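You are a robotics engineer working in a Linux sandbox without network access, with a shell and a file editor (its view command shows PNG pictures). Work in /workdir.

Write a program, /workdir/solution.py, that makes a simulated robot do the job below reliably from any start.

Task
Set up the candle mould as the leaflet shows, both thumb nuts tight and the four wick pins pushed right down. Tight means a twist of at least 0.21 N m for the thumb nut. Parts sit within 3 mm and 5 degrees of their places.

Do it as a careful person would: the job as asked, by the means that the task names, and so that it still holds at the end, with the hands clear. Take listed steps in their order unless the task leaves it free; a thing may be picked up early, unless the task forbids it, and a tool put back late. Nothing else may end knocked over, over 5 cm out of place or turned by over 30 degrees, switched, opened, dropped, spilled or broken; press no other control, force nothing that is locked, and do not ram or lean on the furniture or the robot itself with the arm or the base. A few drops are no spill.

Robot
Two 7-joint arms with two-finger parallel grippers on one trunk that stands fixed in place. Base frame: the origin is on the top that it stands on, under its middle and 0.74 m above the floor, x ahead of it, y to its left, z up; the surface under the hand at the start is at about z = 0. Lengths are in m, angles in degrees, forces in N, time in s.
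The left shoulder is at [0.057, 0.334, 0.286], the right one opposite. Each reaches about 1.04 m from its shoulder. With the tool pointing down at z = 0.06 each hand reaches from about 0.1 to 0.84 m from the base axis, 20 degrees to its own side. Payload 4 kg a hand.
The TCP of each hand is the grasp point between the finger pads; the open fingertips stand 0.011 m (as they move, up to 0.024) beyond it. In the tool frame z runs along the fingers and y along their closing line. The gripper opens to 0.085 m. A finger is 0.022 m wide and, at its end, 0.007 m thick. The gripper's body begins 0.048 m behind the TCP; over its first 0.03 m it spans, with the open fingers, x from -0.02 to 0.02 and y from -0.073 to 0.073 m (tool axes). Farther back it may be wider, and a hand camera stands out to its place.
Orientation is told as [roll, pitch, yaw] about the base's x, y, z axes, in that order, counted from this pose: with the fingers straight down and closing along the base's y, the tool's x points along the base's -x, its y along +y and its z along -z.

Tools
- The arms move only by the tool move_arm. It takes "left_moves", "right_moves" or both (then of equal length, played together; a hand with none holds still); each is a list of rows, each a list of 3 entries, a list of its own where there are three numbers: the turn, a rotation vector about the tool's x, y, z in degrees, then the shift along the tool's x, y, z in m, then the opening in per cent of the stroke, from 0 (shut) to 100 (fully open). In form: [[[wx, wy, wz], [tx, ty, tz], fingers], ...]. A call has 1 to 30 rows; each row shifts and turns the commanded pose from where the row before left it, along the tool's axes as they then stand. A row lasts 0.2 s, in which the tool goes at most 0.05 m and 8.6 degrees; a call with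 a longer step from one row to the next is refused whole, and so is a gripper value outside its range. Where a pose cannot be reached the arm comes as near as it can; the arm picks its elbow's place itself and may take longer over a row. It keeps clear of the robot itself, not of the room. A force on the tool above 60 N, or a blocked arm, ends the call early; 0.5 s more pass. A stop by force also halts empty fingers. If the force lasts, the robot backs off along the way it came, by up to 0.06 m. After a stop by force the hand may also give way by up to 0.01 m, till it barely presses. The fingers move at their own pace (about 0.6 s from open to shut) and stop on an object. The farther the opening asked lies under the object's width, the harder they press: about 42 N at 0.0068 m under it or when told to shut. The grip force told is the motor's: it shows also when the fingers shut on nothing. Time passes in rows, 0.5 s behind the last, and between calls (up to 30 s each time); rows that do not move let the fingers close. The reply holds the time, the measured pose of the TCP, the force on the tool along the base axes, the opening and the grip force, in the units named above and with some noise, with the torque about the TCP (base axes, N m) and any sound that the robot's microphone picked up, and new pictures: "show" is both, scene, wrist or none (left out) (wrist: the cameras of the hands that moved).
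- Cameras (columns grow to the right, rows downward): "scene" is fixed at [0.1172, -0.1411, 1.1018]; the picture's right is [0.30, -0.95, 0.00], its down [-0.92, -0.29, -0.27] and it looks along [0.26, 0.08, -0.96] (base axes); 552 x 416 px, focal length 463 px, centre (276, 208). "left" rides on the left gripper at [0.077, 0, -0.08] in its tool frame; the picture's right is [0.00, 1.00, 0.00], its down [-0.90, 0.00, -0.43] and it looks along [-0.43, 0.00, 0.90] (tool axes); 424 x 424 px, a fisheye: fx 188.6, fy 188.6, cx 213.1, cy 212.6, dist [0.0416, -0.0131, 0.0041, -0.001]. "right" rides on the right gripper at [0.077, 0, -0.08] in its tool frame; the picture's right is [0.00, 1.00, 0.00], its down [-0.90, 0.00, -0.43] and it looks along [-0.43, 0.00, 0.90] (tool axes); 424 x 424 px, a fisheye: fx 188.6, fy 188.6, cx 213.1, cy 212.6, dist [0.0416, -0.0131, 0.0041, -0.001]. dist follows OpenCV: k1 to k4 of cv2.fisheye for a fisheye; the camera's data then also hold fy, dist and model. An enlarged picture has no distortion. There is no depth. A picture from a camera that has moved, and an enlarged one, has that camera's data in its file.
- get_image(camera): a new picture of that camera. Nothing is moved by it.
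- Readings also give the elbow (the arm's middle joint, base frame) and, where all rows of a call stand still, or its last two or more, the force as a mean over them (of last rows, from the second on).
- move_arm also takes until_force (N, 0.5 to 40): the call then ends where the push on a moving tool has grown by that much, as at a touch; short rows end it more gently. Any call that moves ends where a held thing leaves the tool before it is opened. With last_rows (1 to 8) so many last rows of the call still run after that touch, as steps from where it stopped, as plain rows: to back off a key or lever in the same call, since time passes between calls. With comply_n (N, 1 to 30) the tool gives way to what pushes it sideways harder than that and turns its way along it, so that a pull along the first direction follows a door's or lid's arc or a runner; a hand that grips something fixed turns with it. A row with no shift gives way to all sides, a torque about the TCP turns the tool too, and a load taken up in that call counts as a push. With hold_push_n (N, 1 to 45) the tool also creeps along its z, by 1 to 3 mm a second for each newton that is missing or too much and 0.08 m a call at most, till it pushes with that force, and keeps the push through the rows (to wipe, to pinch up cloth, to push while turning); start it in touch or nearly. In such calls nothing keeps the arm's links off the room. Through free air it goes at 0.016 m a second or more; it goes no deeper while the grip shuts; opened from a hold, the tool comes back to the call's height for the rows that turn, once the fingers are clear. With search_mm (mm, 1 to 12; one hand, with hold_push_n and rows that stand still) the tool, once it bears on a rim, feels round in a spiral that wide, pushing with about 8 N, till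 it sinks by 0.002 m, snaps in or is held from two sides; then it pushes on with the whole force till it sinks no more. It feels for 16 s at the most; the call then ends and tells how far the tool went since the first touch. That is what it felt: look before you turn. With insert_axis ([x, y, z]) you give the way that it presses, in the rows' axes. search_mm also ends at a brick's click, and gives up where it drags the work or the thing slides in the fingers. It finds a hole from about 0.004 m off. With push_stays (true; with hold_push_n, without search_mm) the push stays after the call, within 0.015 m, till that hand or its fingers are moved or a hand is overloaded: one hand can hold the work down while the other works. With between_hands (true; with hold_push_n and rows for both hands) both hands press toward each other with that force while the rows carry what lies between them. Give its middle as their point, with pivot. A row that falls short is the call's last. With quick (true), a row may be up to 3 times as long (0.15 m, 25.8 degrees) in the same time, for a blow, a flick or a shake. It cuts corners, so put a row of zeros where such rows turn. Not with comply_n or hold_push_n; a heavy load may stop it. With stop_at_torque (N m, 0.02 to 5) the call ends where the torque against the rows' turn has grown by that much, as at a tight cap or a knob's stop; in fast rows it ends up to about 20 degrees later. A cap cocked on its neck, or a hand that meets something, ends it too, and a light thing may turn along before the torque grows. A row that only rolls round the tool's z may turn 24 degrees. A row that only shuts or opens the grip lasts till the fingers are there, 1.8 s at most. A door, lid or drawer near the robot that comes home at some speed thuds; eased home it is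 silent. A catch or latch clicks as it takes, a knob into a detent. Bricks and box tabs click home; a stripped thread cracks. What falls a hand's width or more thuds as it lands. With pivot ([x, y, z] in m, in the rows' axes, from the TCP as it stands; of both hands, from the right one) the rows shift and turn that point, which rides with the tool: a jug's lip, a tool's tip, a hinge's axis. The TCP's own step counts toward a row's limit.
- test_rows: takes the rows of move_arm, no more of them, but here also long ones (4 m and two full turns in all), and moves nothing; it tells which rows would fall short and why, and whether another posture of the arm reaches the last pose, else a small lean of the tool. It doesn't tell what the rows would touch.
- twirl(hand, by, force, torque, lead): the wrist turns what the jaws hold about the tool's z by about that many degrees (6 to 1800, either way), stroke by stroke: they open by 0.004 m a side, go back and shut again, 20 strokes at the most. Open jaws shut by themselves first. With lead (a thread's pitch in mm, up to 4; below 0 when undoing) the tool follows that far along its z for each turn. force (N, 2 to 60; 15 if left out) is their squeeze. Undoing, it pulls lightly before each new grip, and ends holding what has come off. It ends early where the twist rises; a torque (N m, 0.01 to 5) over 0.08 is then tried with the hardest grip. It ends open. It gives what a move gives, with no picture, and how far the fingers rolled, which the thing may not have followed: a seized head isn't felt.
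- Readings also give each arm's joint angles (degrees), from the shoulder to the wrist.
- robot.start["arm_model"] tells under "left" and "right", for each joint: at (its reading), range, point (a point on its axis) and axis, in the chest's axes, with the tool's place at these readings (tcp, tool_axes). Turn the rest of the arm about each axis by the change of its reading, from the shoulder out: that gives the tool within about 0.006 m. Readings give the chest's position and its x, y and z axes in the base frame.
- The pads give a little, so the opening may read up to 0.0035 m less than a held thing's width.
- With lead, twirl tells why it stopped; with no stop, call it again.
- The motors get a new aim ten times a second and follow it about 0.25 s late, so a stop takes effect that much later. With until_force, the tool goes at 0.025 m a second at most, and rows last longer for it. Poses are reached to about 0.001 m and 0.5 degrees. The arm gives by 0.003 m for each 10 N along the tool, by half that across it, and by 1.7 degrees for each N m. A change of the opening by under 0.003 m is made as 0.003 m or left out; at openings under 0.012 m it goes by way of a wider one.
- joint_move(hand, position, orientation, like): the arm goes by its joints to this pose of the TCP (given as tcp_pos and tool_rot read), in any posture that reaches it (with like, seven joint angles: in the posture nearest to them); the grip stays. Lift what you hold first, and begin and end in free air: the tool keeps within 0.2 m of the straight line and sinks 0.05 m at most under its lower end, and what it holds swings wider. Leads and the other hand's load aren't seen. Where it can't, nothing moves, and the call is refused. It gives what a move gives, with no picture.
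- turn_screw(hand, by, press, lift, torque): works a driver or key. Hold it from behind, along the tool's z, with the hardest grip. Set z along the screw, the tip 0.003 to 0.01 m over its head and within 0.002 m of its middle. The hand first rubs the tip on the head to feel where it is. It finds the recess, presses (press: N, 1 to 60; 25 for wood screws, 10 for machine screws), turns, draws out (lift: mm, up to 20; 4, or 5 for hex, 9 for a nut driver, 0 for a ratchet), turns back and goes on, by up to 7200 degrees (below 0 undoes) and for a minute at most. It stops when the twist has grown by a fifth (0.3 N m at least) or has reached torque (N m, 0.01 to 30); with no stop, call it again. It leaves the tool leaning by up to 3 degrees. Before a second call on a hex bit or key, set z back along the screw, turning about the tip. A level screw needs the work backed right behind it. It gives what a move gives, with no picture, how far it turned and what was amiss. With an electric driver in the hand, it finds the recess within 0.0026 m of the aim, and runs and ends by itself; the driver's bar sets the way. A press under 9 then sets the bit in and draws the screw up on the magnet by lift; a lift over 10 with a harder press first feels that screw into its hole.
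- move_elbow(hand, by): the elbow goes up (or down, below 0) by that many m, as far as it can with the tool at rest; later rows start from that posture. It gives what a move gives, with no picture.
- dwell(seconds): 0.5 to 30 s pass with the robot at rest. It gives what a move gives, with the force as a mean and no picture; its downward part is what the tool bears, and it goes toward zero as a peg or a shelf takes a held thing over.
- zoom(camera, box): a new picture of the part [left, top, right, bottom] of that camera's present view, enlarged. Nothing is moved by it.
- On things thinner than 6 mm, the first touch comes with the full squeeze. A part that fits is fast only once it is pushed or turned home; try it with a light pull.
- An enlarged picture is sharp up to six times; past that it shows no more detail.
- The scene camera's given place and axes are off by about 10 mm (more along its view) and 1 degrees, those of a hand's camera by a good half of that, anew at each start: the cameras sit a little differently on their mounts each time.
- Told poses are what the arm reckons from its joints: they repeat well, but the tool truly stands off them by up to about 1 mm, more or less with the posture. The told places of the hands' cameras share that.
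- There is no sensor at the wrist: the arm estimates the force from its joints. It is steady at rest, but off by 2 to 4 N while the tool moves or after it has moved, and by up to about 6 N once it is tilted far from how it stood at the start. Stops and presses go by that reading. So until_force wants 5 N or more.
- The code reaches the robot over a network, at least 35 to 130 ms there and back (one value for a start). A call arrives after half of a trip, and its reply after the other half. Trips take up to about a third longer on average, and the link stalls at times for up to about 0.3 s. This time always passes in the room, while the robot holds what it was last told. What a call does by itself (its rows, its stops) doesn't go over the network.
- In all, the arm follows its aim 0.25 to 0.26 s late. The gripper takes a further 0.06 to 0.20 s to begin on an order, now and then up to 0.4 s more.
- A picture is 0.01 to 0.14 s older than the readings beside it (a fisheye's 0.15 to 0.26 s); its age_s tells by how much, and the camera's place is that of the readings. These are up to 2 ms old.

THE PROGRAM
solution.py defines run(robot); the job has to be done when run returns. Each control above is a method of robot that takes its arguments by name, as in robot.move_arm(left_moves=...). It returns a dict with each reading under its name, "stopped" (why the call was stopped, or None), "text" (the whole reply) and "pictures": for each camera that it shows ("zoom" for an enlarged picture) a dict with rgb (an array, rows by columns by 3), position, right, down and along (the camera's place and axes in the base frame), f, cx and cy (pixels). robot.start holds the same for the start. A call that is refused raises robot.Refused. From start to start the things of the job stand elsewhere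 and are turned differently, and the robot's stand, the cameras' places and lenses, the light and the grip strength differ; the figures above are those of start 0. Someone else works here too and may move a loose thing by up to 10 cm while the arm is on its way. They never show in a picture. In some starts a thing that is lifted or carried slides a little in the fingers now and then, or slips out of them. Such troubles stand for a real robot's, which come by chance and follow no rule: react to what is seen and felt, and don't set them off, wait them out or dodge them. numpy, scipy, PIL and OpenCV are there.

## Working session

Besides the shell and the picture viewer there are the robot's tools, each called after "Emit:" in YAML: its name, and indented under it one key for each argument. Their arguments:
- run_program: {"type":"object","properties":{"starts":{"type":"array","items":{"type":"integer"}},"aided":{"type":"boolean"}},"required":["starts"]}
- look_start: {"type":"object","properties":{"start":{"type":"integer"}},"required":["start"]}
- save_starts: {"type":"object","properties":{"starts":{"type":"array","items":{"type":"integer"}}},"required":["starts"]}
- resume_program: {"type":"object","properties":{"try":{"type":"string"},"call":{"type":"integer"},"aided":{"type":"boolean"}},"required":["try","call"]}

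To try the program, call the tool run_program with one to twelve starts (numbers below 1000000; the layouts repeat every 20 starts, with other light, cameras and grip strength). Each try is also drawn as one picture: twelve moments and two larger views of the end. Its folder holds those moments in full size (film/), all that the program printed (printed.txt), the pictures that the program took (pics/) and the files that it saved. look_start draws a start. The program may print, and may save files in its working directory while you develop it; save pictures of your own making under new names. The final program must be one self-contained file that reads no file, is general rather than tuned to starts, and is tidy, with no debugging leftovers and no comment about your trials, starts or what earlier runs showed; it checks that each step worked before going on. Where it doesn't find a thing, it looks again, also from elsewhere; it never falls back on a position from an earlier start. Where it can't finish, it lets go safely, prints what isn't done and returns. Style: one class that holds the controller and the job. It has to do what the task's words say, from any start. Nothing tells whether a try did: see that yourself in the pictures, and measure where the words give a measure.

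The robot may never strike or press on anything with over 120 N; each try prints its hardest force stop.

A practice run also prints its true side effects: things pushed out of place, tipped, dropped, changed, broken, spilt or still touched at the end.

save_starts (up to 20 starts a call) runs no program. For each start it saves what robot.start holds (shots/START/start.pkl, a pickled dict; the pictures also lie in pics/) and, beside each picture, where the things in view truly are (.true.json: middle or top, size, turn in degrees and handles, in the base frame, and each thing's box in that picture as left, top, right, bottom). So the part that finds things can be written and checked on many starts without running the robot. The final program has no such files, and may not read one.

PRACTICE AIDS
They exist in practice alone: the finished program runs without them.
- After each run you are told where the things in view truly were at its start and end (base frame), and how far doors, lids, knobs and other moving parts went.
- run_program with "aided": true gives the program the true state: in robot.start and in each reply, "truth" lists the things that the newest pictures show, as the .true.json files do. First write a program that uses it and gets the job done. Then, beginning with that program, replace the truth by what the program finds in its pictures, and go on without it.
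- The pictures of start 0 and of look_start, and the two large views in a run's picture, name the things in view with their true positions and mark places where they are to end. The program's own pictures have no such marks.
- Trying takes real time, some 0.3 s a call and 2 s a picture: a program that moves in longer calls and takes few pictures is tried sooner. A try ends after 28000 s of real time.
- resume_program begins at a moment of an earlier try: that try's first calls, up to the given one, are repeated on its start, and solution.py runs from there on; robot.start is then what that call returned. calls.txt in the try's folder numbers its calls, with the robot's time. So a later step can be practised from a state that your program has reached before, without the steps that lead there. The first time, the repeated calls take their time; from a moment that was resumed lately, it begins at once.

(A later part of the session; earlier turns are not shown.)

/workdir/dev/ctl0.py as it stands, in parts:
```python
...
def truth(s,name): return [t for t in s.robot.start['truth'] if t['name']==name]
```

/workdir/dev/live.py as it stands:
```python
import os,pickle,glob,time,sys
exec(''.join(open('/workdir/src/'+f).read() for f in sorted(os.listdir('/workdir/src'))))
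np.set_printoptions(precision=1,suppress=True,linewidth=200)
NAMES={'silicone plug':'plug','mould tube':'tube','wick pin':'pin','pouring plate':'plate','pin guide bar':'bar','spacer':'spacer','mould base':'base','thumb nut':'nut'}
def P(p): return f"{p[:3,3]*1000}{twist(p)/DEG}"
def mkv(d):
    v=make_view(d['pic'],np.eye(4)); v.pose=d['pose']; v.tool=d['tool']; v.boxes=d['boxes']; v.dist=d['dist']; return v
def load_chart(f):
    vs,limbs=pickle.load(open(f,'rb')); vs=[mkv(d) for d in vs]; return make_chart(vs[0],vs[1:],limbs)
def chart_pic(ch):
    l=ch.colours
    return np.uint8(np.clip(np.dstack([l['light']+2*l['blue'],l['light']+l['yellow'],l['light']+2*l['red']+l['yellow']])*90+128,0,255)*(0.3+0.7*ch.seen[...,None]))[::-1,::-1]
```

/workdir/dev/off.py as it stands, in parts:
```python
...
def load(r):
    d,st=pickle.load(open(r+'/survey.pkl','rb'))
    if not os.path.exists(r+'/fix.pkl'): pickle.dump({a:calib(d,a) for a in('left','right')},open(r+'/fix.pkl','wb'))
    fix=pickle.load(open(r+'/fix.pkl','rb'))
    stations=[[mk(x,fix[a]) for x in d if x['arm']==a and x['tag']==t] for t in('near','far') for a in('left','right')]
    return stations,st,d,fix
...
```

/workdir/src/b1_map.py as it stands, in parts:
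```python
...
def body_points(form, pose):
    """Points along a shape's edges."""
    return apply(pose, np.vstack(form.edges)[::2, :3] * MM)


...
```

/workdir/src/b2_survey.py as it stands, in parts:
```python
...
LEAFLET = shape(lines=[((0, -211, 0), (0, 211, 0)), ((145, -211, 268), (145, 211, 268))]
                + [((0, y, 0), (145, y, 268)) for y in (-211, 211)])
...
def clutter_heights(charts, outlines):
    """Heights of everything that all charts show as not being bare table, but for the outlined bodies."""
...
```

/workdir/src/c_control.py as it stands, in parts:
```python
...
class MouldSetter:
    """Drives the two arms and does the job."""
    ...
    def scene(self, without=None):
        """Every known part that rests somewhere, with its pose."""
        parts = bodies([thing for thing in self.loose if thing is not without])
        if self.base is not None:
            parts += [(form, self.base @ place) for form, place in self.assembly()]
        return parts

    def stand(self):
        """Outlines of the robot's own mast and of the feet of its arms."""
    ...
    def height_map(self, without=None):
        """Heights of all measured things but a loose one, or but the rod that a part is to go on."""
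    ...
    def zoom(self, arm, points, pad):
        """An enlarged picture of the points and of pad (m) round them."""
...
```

```bash
cd /workdir
L=runs/016_start118/log.txt; n=$(grep -n "=========== nut 137" $L | cut -d: -f1); tail -n +$n $L | grep "fit locate " | sed 's/  */ /g' | head -8; python - <<'E'
import cv2,numpy as np,glob
fs=[f for f in sorted(glob.glob('runs/016_start118/f*.jpg')) if int(f[-8:-4])>460][:1]+[f for f in sorted(glob.glob('runs/016_start118/f*.jpg')) if int(f[-8:-4])>560][:2]+['runs/016_start118/f0404.jpg']
fs+=[f for f in sorted(glob.glob('runs/016_start118/pics/*zoom.png'))if 'x' in f][:0]
cv2.imwrite('v/a.png',np.hstack([cv2.imread(f)[:,:424] for f in fs])); print(fs)
E
L=runs/016_start111/log.txt; n=$(grep -n "=========== tube 90" $L | cut -d: -f1); tail -n +$n $L | sed 's/  */ /g; s/; the commanded pose.*//;s/the force on the tool changed by as much as was asked//' | cut -c1-160 | sed -n '2,44p'
```

```text
 fit locate #463 [ 1.3 -0.4 -0. ][ 0. 0.1 -0. ] m0.32 n42
 fit locate #514 [3. 6.8 0. ][-0. 0. 0.] m0.12 n19
 fit locate #562 [-0.5 -2.2 -0. ][ 0. 0.1 -0. ] m0.54 n66
 fit locate #610 [-10.8 4.9 -0. ][-0. -0. 0.] m0.17 n20
 fit locate #658 [-3.5 6.4 0. ][-0. -0. -0.] m0.20 n29
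 fit locate #706 [-5. 6.1 0. ][-0. -0. -0.] m0.19 n26
 fit locate #754 [-3. 7.3 0. ][-0. 0. 0.] m0.18 n28
 fit locate #857 [ 5. 10.6 0. ][-0. 0. -0.] m0.06 n11
['runs/016_start118/f0463.jpg', 'runs/016_start118/f0562.jpg', 'runs/016_start118/f0610.jpg', 'runs/016_start118/f0404.jpg']
 plan 1s right cost 18.4 pick 16.5 put 1.0 w54 tilt 0 plate at [200.7 -51.1 9.5]
 plan 0s right cost 1.6 pick 0.0 put 1.0 w54 tilt 0 plate at [274.8 210.5 0. ]
 plan 1s right cost 17.3 pick 16.5 put 0.0 w54 tilt 0 plate at [200.7 -51.1 9.5]
 plan 1s right cost 1.7 pick 0.0 put 1.0 w54 tilt 0 plate at [354.8 210.2 0. ]
 plan 1s right cost 17.4 pick 16.5 put 0.0 w54 tilt 0 plate at [200.7 -51.1 9.5]
 plan 0s left cost 2.6 pick 0.0 put 1.0 w54 tilt 0 plate at [434.9 249.9 0. ]
 plan 1s left cost 18.5 pick 16.5 put 0.0 w54 tilt 0 plate at [200.7 -51.1 9.5]
 #269 t477 move_ r [364.9 64.3 224.6] [ 0.2 14.9 -69.3] F[ 1.3 -0.6 -1.2] w66.7 g0 
 #270 t483 joint r [198.2 -50.6 224.8] [ 7. 3.3 -121.7] F[ 1. 1.1 -2. ] w66.7 g0 
 fit locate #272 [ 2.9 1.4 -1.9][ 1.5 -0.2 0. ] m0.96 n1593
 #275 t485 move_ r [199.1 -48.5 225.1] [ 6. 3.5 -121.8] F[ 1.1 1. -2. ] w66.7 g0 
 #276 t493 move_ r until=9 [198.4 -47.8 54.6] [ 5.5 3.6 -121.8] F[ 1.4 0.1 -0.9] w66.7 g0 
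 fit locate #277 [-1. -0.5 0.5][-0.1 0.1 -0. ] m0.91 n999
 #280 t496 move_ r until=9 [198.6 -48.9 31.1] [ 5.5 3.6 -121.8] F[ 0.6 0.7 -1. ] w66.7 g0 
 #281 t498 move_ r [198.6 -49.2 31. ] [ 5.7 3.6 -121.8] F[ 0.5 0.6 -0.4] w55.0 g34 
 #282 t498 move_ r [198.4 -49.2 50.9] [ 5.6 3.6 -121.9] F[ 0.6 1.2 -6.1] w55.0 g34 
 #283 t501 move_ r [199.3 -49.5 235.3] [ 5.6 3.6 -121.8] F[ 0.8 0.8 -4.8] w55.0 g34 
 fetch 33s True
 #284 t504 joint r [264.3 -21. 245.1] [ 0. 0. -89.5] F[ 0.4 0. -4.5] w55.0 g34 
 fit locate_base #286 [ 0.7 -0.1 -0. ][ 0. -0. -0.1] m0.77 n394
 #289 t507 move_ r [365.3 -19. 218.9] [ 0. 0. -89.5] F[ 0.2 0.1 -5.2] w55.0 g33 
 fit look_in_hand #290 [ 0. -0.1 0.3][ 0.1 -0.4 -0.3] m0.77 n273
 #291 t510 move_ r until=9 [364.8 -19.1 197.4] [ 0. 0. -90.] F[ 0.7 0.5 -4.5] w55.0 g34 
 #292 t511 move_ r until=9 [365. -19.3 192.8] [ 0. 0.8 -90. ] F[ 0.5 0.9 -4.6] w55.0 g34 
 #293 t514 move_ r until=7 [365.4 -19.3 168.9] [ 0.2 0.5 -89.7] F[ 1.3 -0.6 -2.5] w54.2 g33 stopped in row 10 (right hand): 
 #294 t515 move_ r until=14 [365.7 -19.2 167. ] [ 0.4 0.5 -89.6] F[ 1. 0.7 -5.4] w54.2 g32 stopped in row 4 (right hand): 
 fit look_in_hand #295 [ 0.5 -0. 0.4][ 0.1 -7.8 0. ] m0.80 n292
 #296 t518 move_ r [364.7 -19.2 198.4] [ 0. 0.4 -89.7] F[ 1. 0.1 -23.6] w53.8 g31 
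 fit look_in_hand #297 [-0.5 0.1 0.8][ 0.1 -0.9 0.2] m0.88 n286
 #298 t520 move_ r until=9 [364.6 -22. 198.5] [ 0.2 8.6 -90. ] F[ -0.3 0.6 -22.1] w53.8 g32 
 #299 t521 move_ r until=9 [364.9 -21.3 193.5] [ 0.3 9.6 -89.4] F[ 1.6 0. -21.8] w53.8 g31 
 #300 t523 move_ r until=7 [365.3 -20.6 181.8] [ 0.3 9.8 -89.4] F[ -0.5 0. -22.5] w53.8 g31 stopped in row 6 (right hand): 
 #301 t525 move_ r until=14 [366.5 -19.8 178.9] [ 0.8 9.9 -89.3] F[ 1.1 1. -4.9] w53.8 g31 stopped in row 8 (right hand): 
 fit look_in_hand #302 [ 0.9 -0. 1.8][ 0. -9.4 -0. ] m0.88 n271
 #303 t527 move_ r [365.3 -21.7 191.3] [ 0.3 9.3 -89.6] F[ 0.6 0.8 -23.9] w53.8 g31 
 fit look_in_hand #304 [ 0.2 -0.1 -0.2][ 0.1 0.2 -0.1] m0.86 n234
 #305 t529 move_ r until=9 [364.6 -25.4 198.9] [ 0.4 18.4 -89.5] F[ 1.7 -0.2 -21.8] w53.8 g32 
 #306 t530 move_ r until=9 [365.2 -26.7 194.1] [ 0.5 17.9 -90. ] F[ 2.1 0. -22.3] w53.8 g31 
 #307 t532 move_ r until=7 [365.2 -25.9 185.2] [ 0.5 18. -90. ] F[ 1.7 1.2 -21.6] w53.8 g32 stopped in row 5 (right hand): 
 #308 t534 move_ r until=14 [367.2 -25.4 185.7] [ 1.3 18.9 -89.7] F[ 0.8 2.5 -4.4] w53.8 g31 stopped in row 7 (right hand): 
 fit look_in_hand #309 [ 0. -0. 1.5][ 0. -8.6 0. ] m0.82 n204
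 #310 t536 move_ r [366.3 -25.7 199.6] [ 1.3 18.7 -89.9] F[ 1.8 4.6 -6.5] w53.8 g31 
 fit look_in_hand #311 [ 0. 0.1 -0.2][-0.1 -0.2 0.1] m0.86 n211
```

View /workdir/v/a.png

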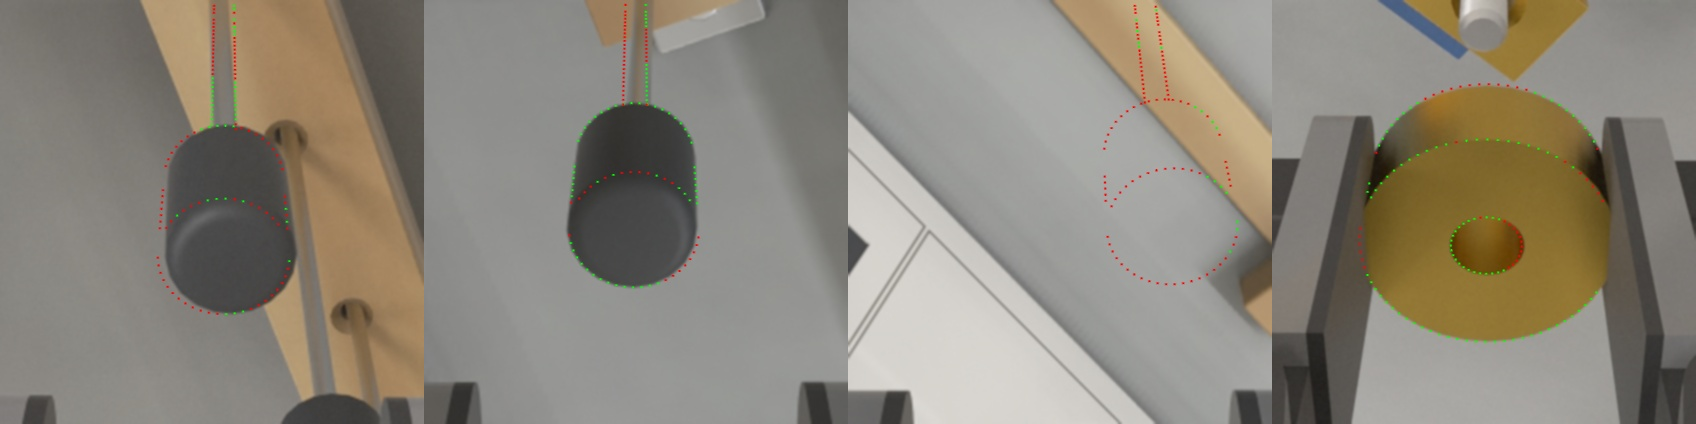

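```bash
cd /workdir
for r in 106 110; do grep "DROPPED" runs/016_start$r/log.txt | tr '\n' ' '; echo; ls runs/016_start$r/chart* runs/016_start$r/state* | xargs -n1 basename | tr '\n' ' '; echo; done; python - <<'E'
import cv2,numpy as np,glob,pickle
ims=[]
for r in (106,110):
    cs=sorted(glob.glob(f'runs/016_start{r}/chart*'))
    for c in (cs[-7],cs[-3]):
        vs,l=pickle.load(open(c,'rb')); t=[v['pic']['rgb'][...,::-1] for v in vs[1:]]
        ims.append(cv2.resize(np.vstack([np.hstack(t[:3]),np.hstack(t[3:])]),None,fx=.62,fy=.62,interpolation=cv2.INTER_AREA))
    print([(t['name'][-6:],t['centre'],t['tilt']) for t in pickle.load(open(f'runs/016_start{r}/truth.pkl','rb')) if t['tilt']])
cv2.imwrite('v/a.png',np.vstack([np.hstack(ims[:2]),np.hstack(ims[2:])]))
E
```

```text
DROPPED plug [469.2 348.9 239.2] DROPPED tube [388.1 264.2 285. ] DROPPED spacer [ 234.8 -138.4  228.6] DROPPED nut [307.9 -46.7 229.7] DROPPED tube [315.4 269.1 285.7] DROPPED spacer [ 211.  -209.5  230.6] DROPPED nut [302.4  33.6 228.4] 
chart0031.pkl chart0038.pkl chart0050.pkl chart0062.pkl chart0072.pkl chart0206.pkl chart0216.pkl chart0226.pkl chart0236.pkl chart0248.pkl chart0258.pkl chart0268.pkl state0072.pkl state0193.pkl 
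DROPPED plug [329.9 177.1 238.9] DROPPED tube [276.9 157.6 284.5] DROPPED spacer [216.9  18.6 228.7] DROPPED nut [ 293.8 -123.3  228.9] DROPPED plug [284.5   0.3 238.4] DROPPED tube [295.4 258.2 285.1] DROPPED spacer [ 473.5 -173.8  228.9] DROPPED nut [297.5 -69.1 228. ] DROPPED plug [418.1 321.3 238.8] 
chart0031.pkl chart0038.pkl chart0050.pkl chart0062.pkl chart0214.pkl chart0224.pkl chart0234.pkl chart0244.pkl chart0256.pkl chart0266.pkl chart0276.pkl state0062.pkl state0204.pkl 
[('ck pin', [0.441, -0.142, 0.084], 1), ('d tube', [0.319, 0.357, 0.02], 90), ('ck pin', [0.441, -0.181, 0.084], 1), ('ck pin', [0.441, -0.22, 0.084], 1), ('d tube', [0.522, 0.436, 0.02], 90), ('ck pin', [0.441, -0.259, 0.084], 1)]
[('d tube', [0.328, 0.128, 0.039], 90), ('ck pin', [0.441, -0.192, 0.084], 1), ('e plug', [0.301, -0.029, 0.02], 87), ('d tube', [0.325, 0.229, 0.03], 75), ('ck pin', [0.441, -0.231, 0.084], 1), ('e plug', [0.513, 0.298, 0.019], 111), ('ck pin', [0.441, -0.27, 0.084], 1), ('e plug', [0.187, 0.294, 0.02], 87), ('ck pin', [0.442, -0.309, 0.084], 1), ('spacer', [0.185, -0.084, 0.01], 180)]
```

View /workdir/v/a.png

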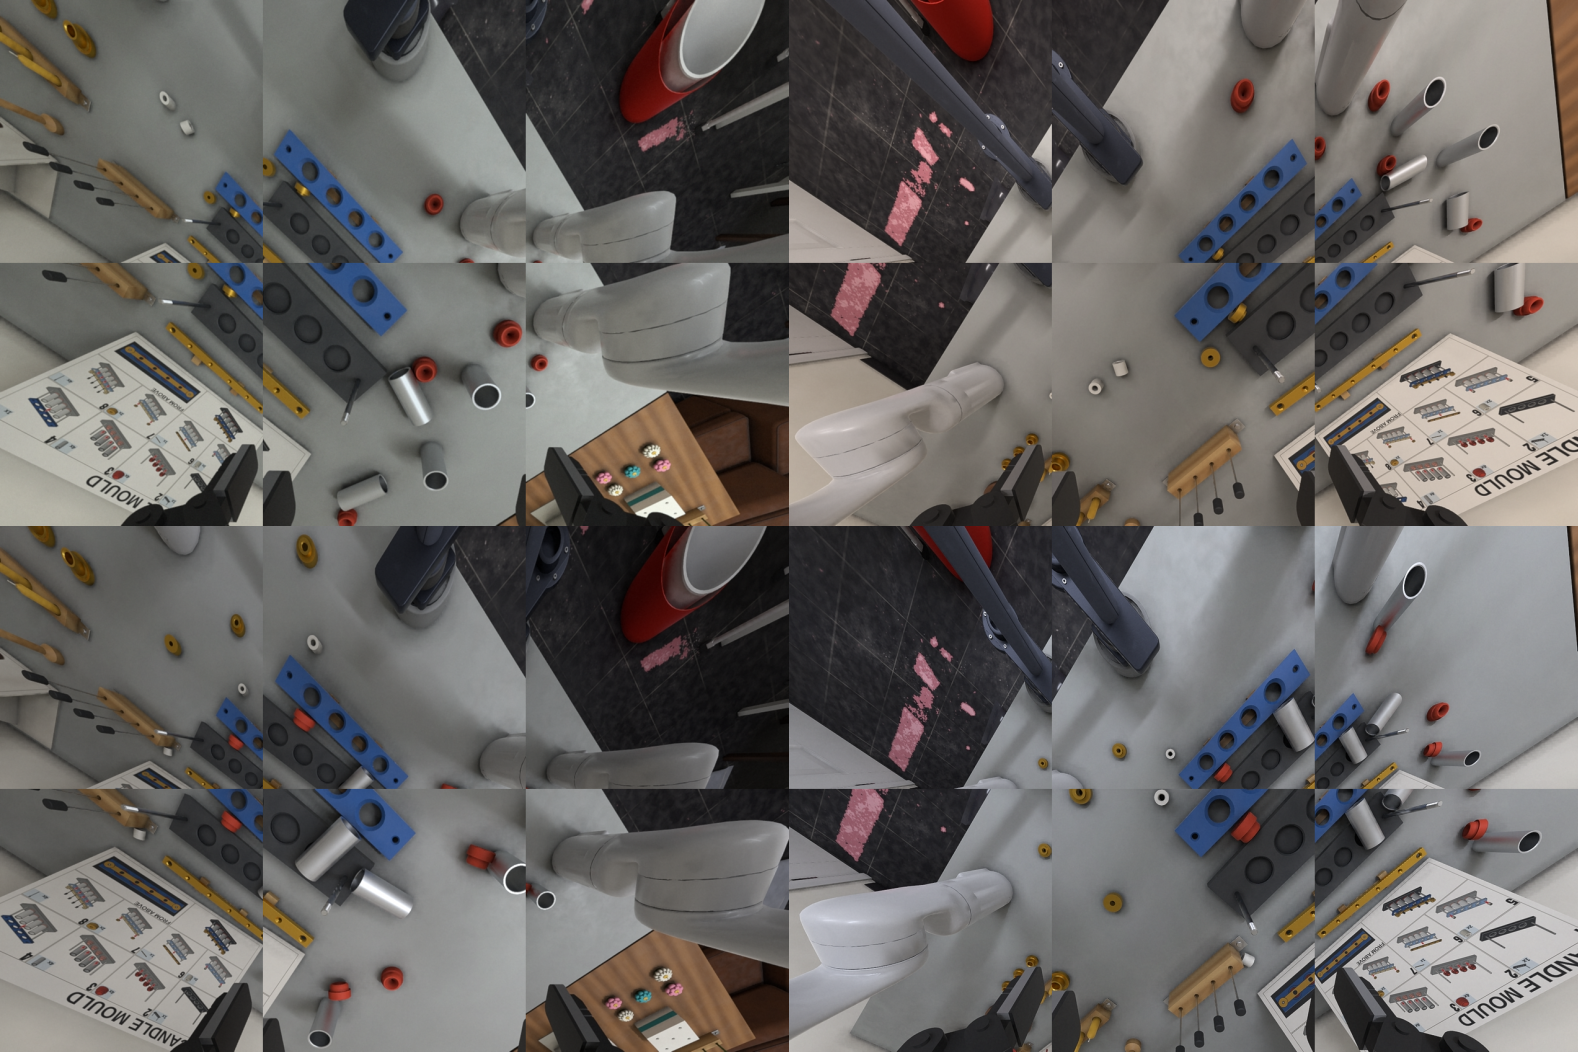

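```bash
cd /workdir && cat > dev/t16.py <<'E'
exec(open('/workdir/dev/live.py').read())
def data(r):
    f=f'/tmp/drop{r}.pkl'
    if not os.path.exists(f):
        cs=sorted(glob.glob(f'runs/016_start{r}/chart*')); ss=sorted(glob.glob(f'runs/016_start{r}/state*'))
        pickle.dump(([load_chart(c) for c in cs[:4]],[load_chart(c) for c in cs[-7:]],pickle.load(open(ss[0],'rb')),pickle.load(open(ss[1],'rb')),pickle.load(open(f'runs/016_start{r}/start.pkl','rb')),pickle.load(open(f'runs/016_start{r}/truth.pkl','rb'))),open(f,'wb'))
    old,new,s0,s1,st,T=pickle.load(open(f,'rb'))
    class R: start=st
    s=MouldSetter(R); s1.pop('arms'); s.__dict__.update(s1); s.clutter=s.clutter.astype(np.float32)
    return s,old,new,s0,T
if __name__=='__main__':
  ims=[]
  for r in (106,110):
    s,old,new,s0,T=data(r); new=[new[k] for k in (0,4,5,1)]
    outl=[body_points(f,p) for f,p in s.scene()]+s.stand()+[body_points(LEAFLET,s.leaflet)]
    c=clutter_heights(new,outl)
    im=cv2.applyColorMap(np.uint8(np.clip(s.height_map()/0.3,0,1)**.5*255),cv2.COLORMAP_BONE); im[c>0]=(0,0,255); im[s.clutter>0,1]=200
    crop=lambda a:a[200:650,200:830][::-1,::-1]
    ims.append(np.hstack([crop(im),crop(chart_pic(new[0])[::-1,::-1])]))
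  cv2.imwrite('v/a.png',np.vstack(ims))
E
python dev/t16.py
```

```text
(no output)
```

View /workdir/v/a.png

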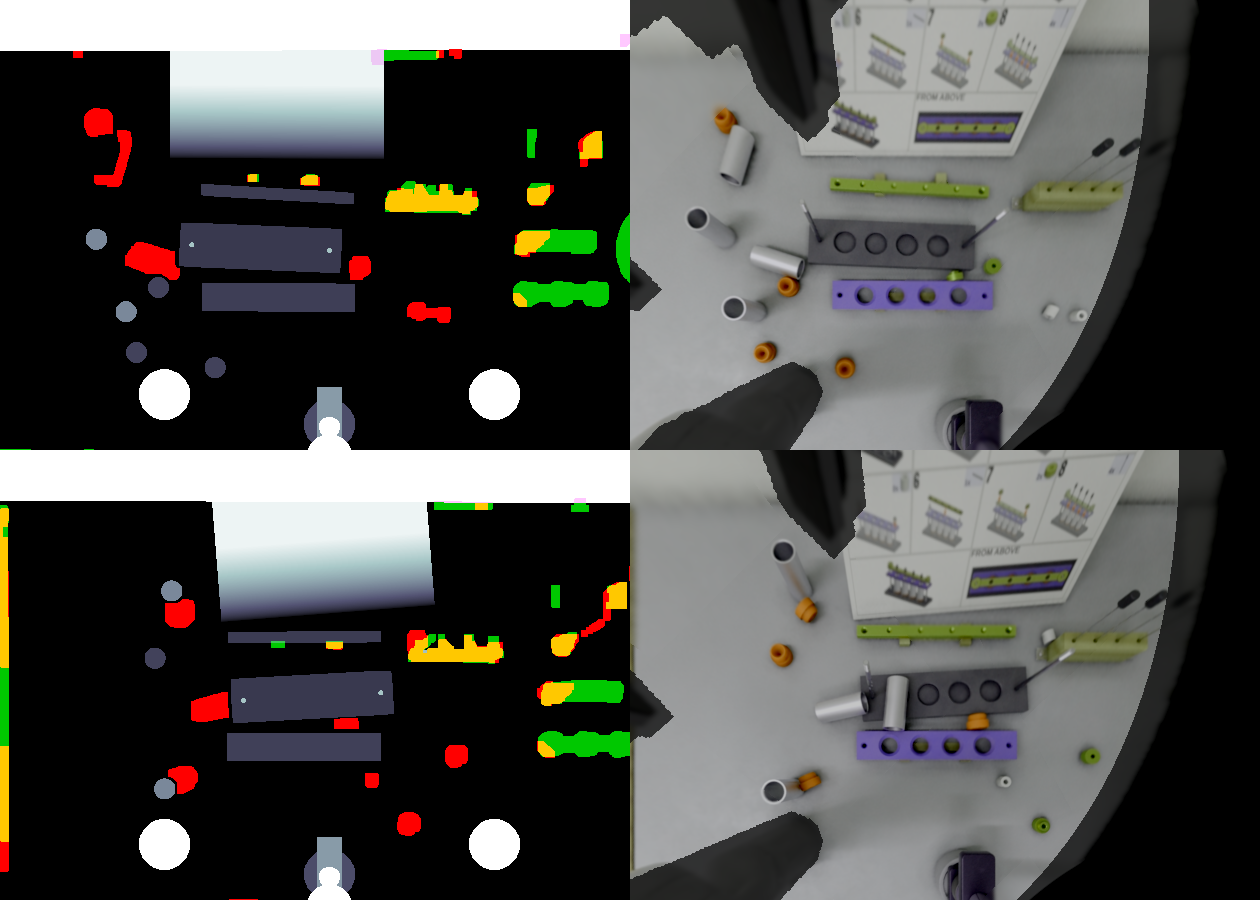

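```bash
cd /workdir && ls -la . src dev && wc -l src/*.py && cat build.sh
```

```text
.:
total 124
drwxr-xr-x  9 agent agent  4096 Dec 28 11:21 .
drwxr-xr-x 22 root  root   4096 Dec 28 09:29 ..
-rw-r--r--  1 agent agent   106 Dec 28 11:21 build.sh
drwxr-xr-x  2 agent agent  4096 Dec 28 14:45 dev
drwxr-xr-x  2 agent agent  4096 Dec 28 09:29 pics
drwxr-xr-x 37 agent agent  4096 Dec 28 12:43 runs
drwxr-xr-x 22 agent agent  4096 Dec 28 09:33 shots
-rw-r--r--  1 agent agent 77558 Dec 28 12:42 solution.py
drwxr-xr-x  2 agent agent  4096 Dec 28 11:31 src
drwxr-xr-x  3 agent agent  4096 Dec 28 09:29 start0
-rw-r--r--  1 agent agent   710 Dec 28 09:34 t_truth.py
drwxr-xr-x  2 agent agent  4096 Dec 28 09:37 v

dev:
total 156
drwxr-xr-x 2 agent agent 4096 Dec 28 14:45 .
drwxr-xr-x 9 agent agent 4096 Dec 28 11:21 ..
-rw-r--r-- 1 agent agent 1997 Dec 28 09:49 ba.py
-rw-r--r-- 1 agent agent 5215 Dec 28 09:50 ctl0.py
-rw-r--r-- 1 agent agent 5562 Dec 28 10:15 d_explore.py
-rw-r--r-- 1 agent agent 2544 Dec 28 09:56 ex1.py
-rw-r--r-- 1 agent agent 1522 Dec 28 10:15 ex2.py
-rw-r--r-- 1 agent agent 2619 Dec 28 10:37 ex3.py
-rw-r--r-- 1 agent agent 3606 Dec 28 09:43 lib0.py
-rw-r--r-- 1 agent agent  866 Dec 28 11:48 live.py
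-rw-r--r-- 1 agent agent  767 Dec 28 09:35 mont.py
-rw-r--r-- 1 agent agent 2858 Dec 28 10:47 off.py
-rw-r--r-- 1 agent agent 3342 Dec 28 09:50 par1.pkl
-rw-r--r-- 1 agent agent  399 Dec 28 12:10 res.sh
-rw-r--r-- 1 agent agent  411 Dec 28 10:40 sv.py
-rw-r--r-- 1 agent agent 1007 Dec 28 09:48 t1.py
-rw-r--r-- 1 agent agent  932 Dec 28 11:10 t10.py
-rw-r--r-- 1 agent agent  498 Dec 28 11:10 t11.py
-rw-r--r-- 1 agent agent  763 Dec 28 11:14 t12.py
-rw-r--r-- 1 agent agent  743 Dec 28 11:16 t13.py
-rw-r--r-- 1 agent agent 1227 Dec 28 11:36 t14.py
-rw-r--r-- 1 agent agent 1978 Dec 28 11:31 t15.py
-rw-r--r-- 1 agent agent 1225 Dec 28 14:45 t16.py
-rw-r--r-- 1 agent agent 3887 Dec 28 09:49 t2.py
-rw-r--r-- 1 agent agent 2076 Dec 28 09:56 t3.py
-rw-r--r-- 1 agent agent 1320 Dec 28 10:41 t4.py
-rw-r--r-- 1 agent agent  614 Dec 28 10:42 t5.py
-rw-r--r-- 1 agent agent  547 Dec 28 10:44 t6.py
-rw-r--r-- 1 agent agent  532 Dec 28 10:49 t7.py
-rw-r--r-- 1 agent agent  549 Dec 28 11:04 t7b.py
-rw-r--r-- 1 agent agent  630 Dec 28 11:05 t8.py
-rw-r--r-- 1 agent agent  979 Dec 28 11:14 t9.py
-rw-r--r-- 1 agent agent 5565 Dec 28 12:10 tail.py
-rw-r--r-- 1 agent agent 7960 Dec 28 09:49 vis.py
-rw-r--r-- 1 agent agent 2636 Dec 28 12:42 x_nut.py

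src:
total 88
drwxr-xr-x 2 agent agent  4096 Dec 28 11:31 .
drwxr-xr-x 9 agent agent  4096 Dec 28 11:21 ..
-rw-r--r-- 1 agent agent 17762 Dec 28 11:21 a_vision.py
-rw-r--r-- 1 agent agent  1367 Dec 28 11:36 b1_map.py
-rw-r--r-- 1 agent agent 12384 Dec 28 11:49 b2_survey.py
-rw-r--r-- 1 agent agent 16335 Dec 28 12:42 c_control.py
-rw-r--r-- 1 agent agent 21509 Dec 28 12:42 d_job.py
  389 src/a_vision.py
   37 src/b1_map.py
  220 src/b2_survey.py
  338 src/c_control.py
  424 src/d_job.py
 1408 total
#!/bin/sh
cat src/*.py "$@" > solution.py && python -c "import ast;ast.parse(open('solution.py').read())"
```

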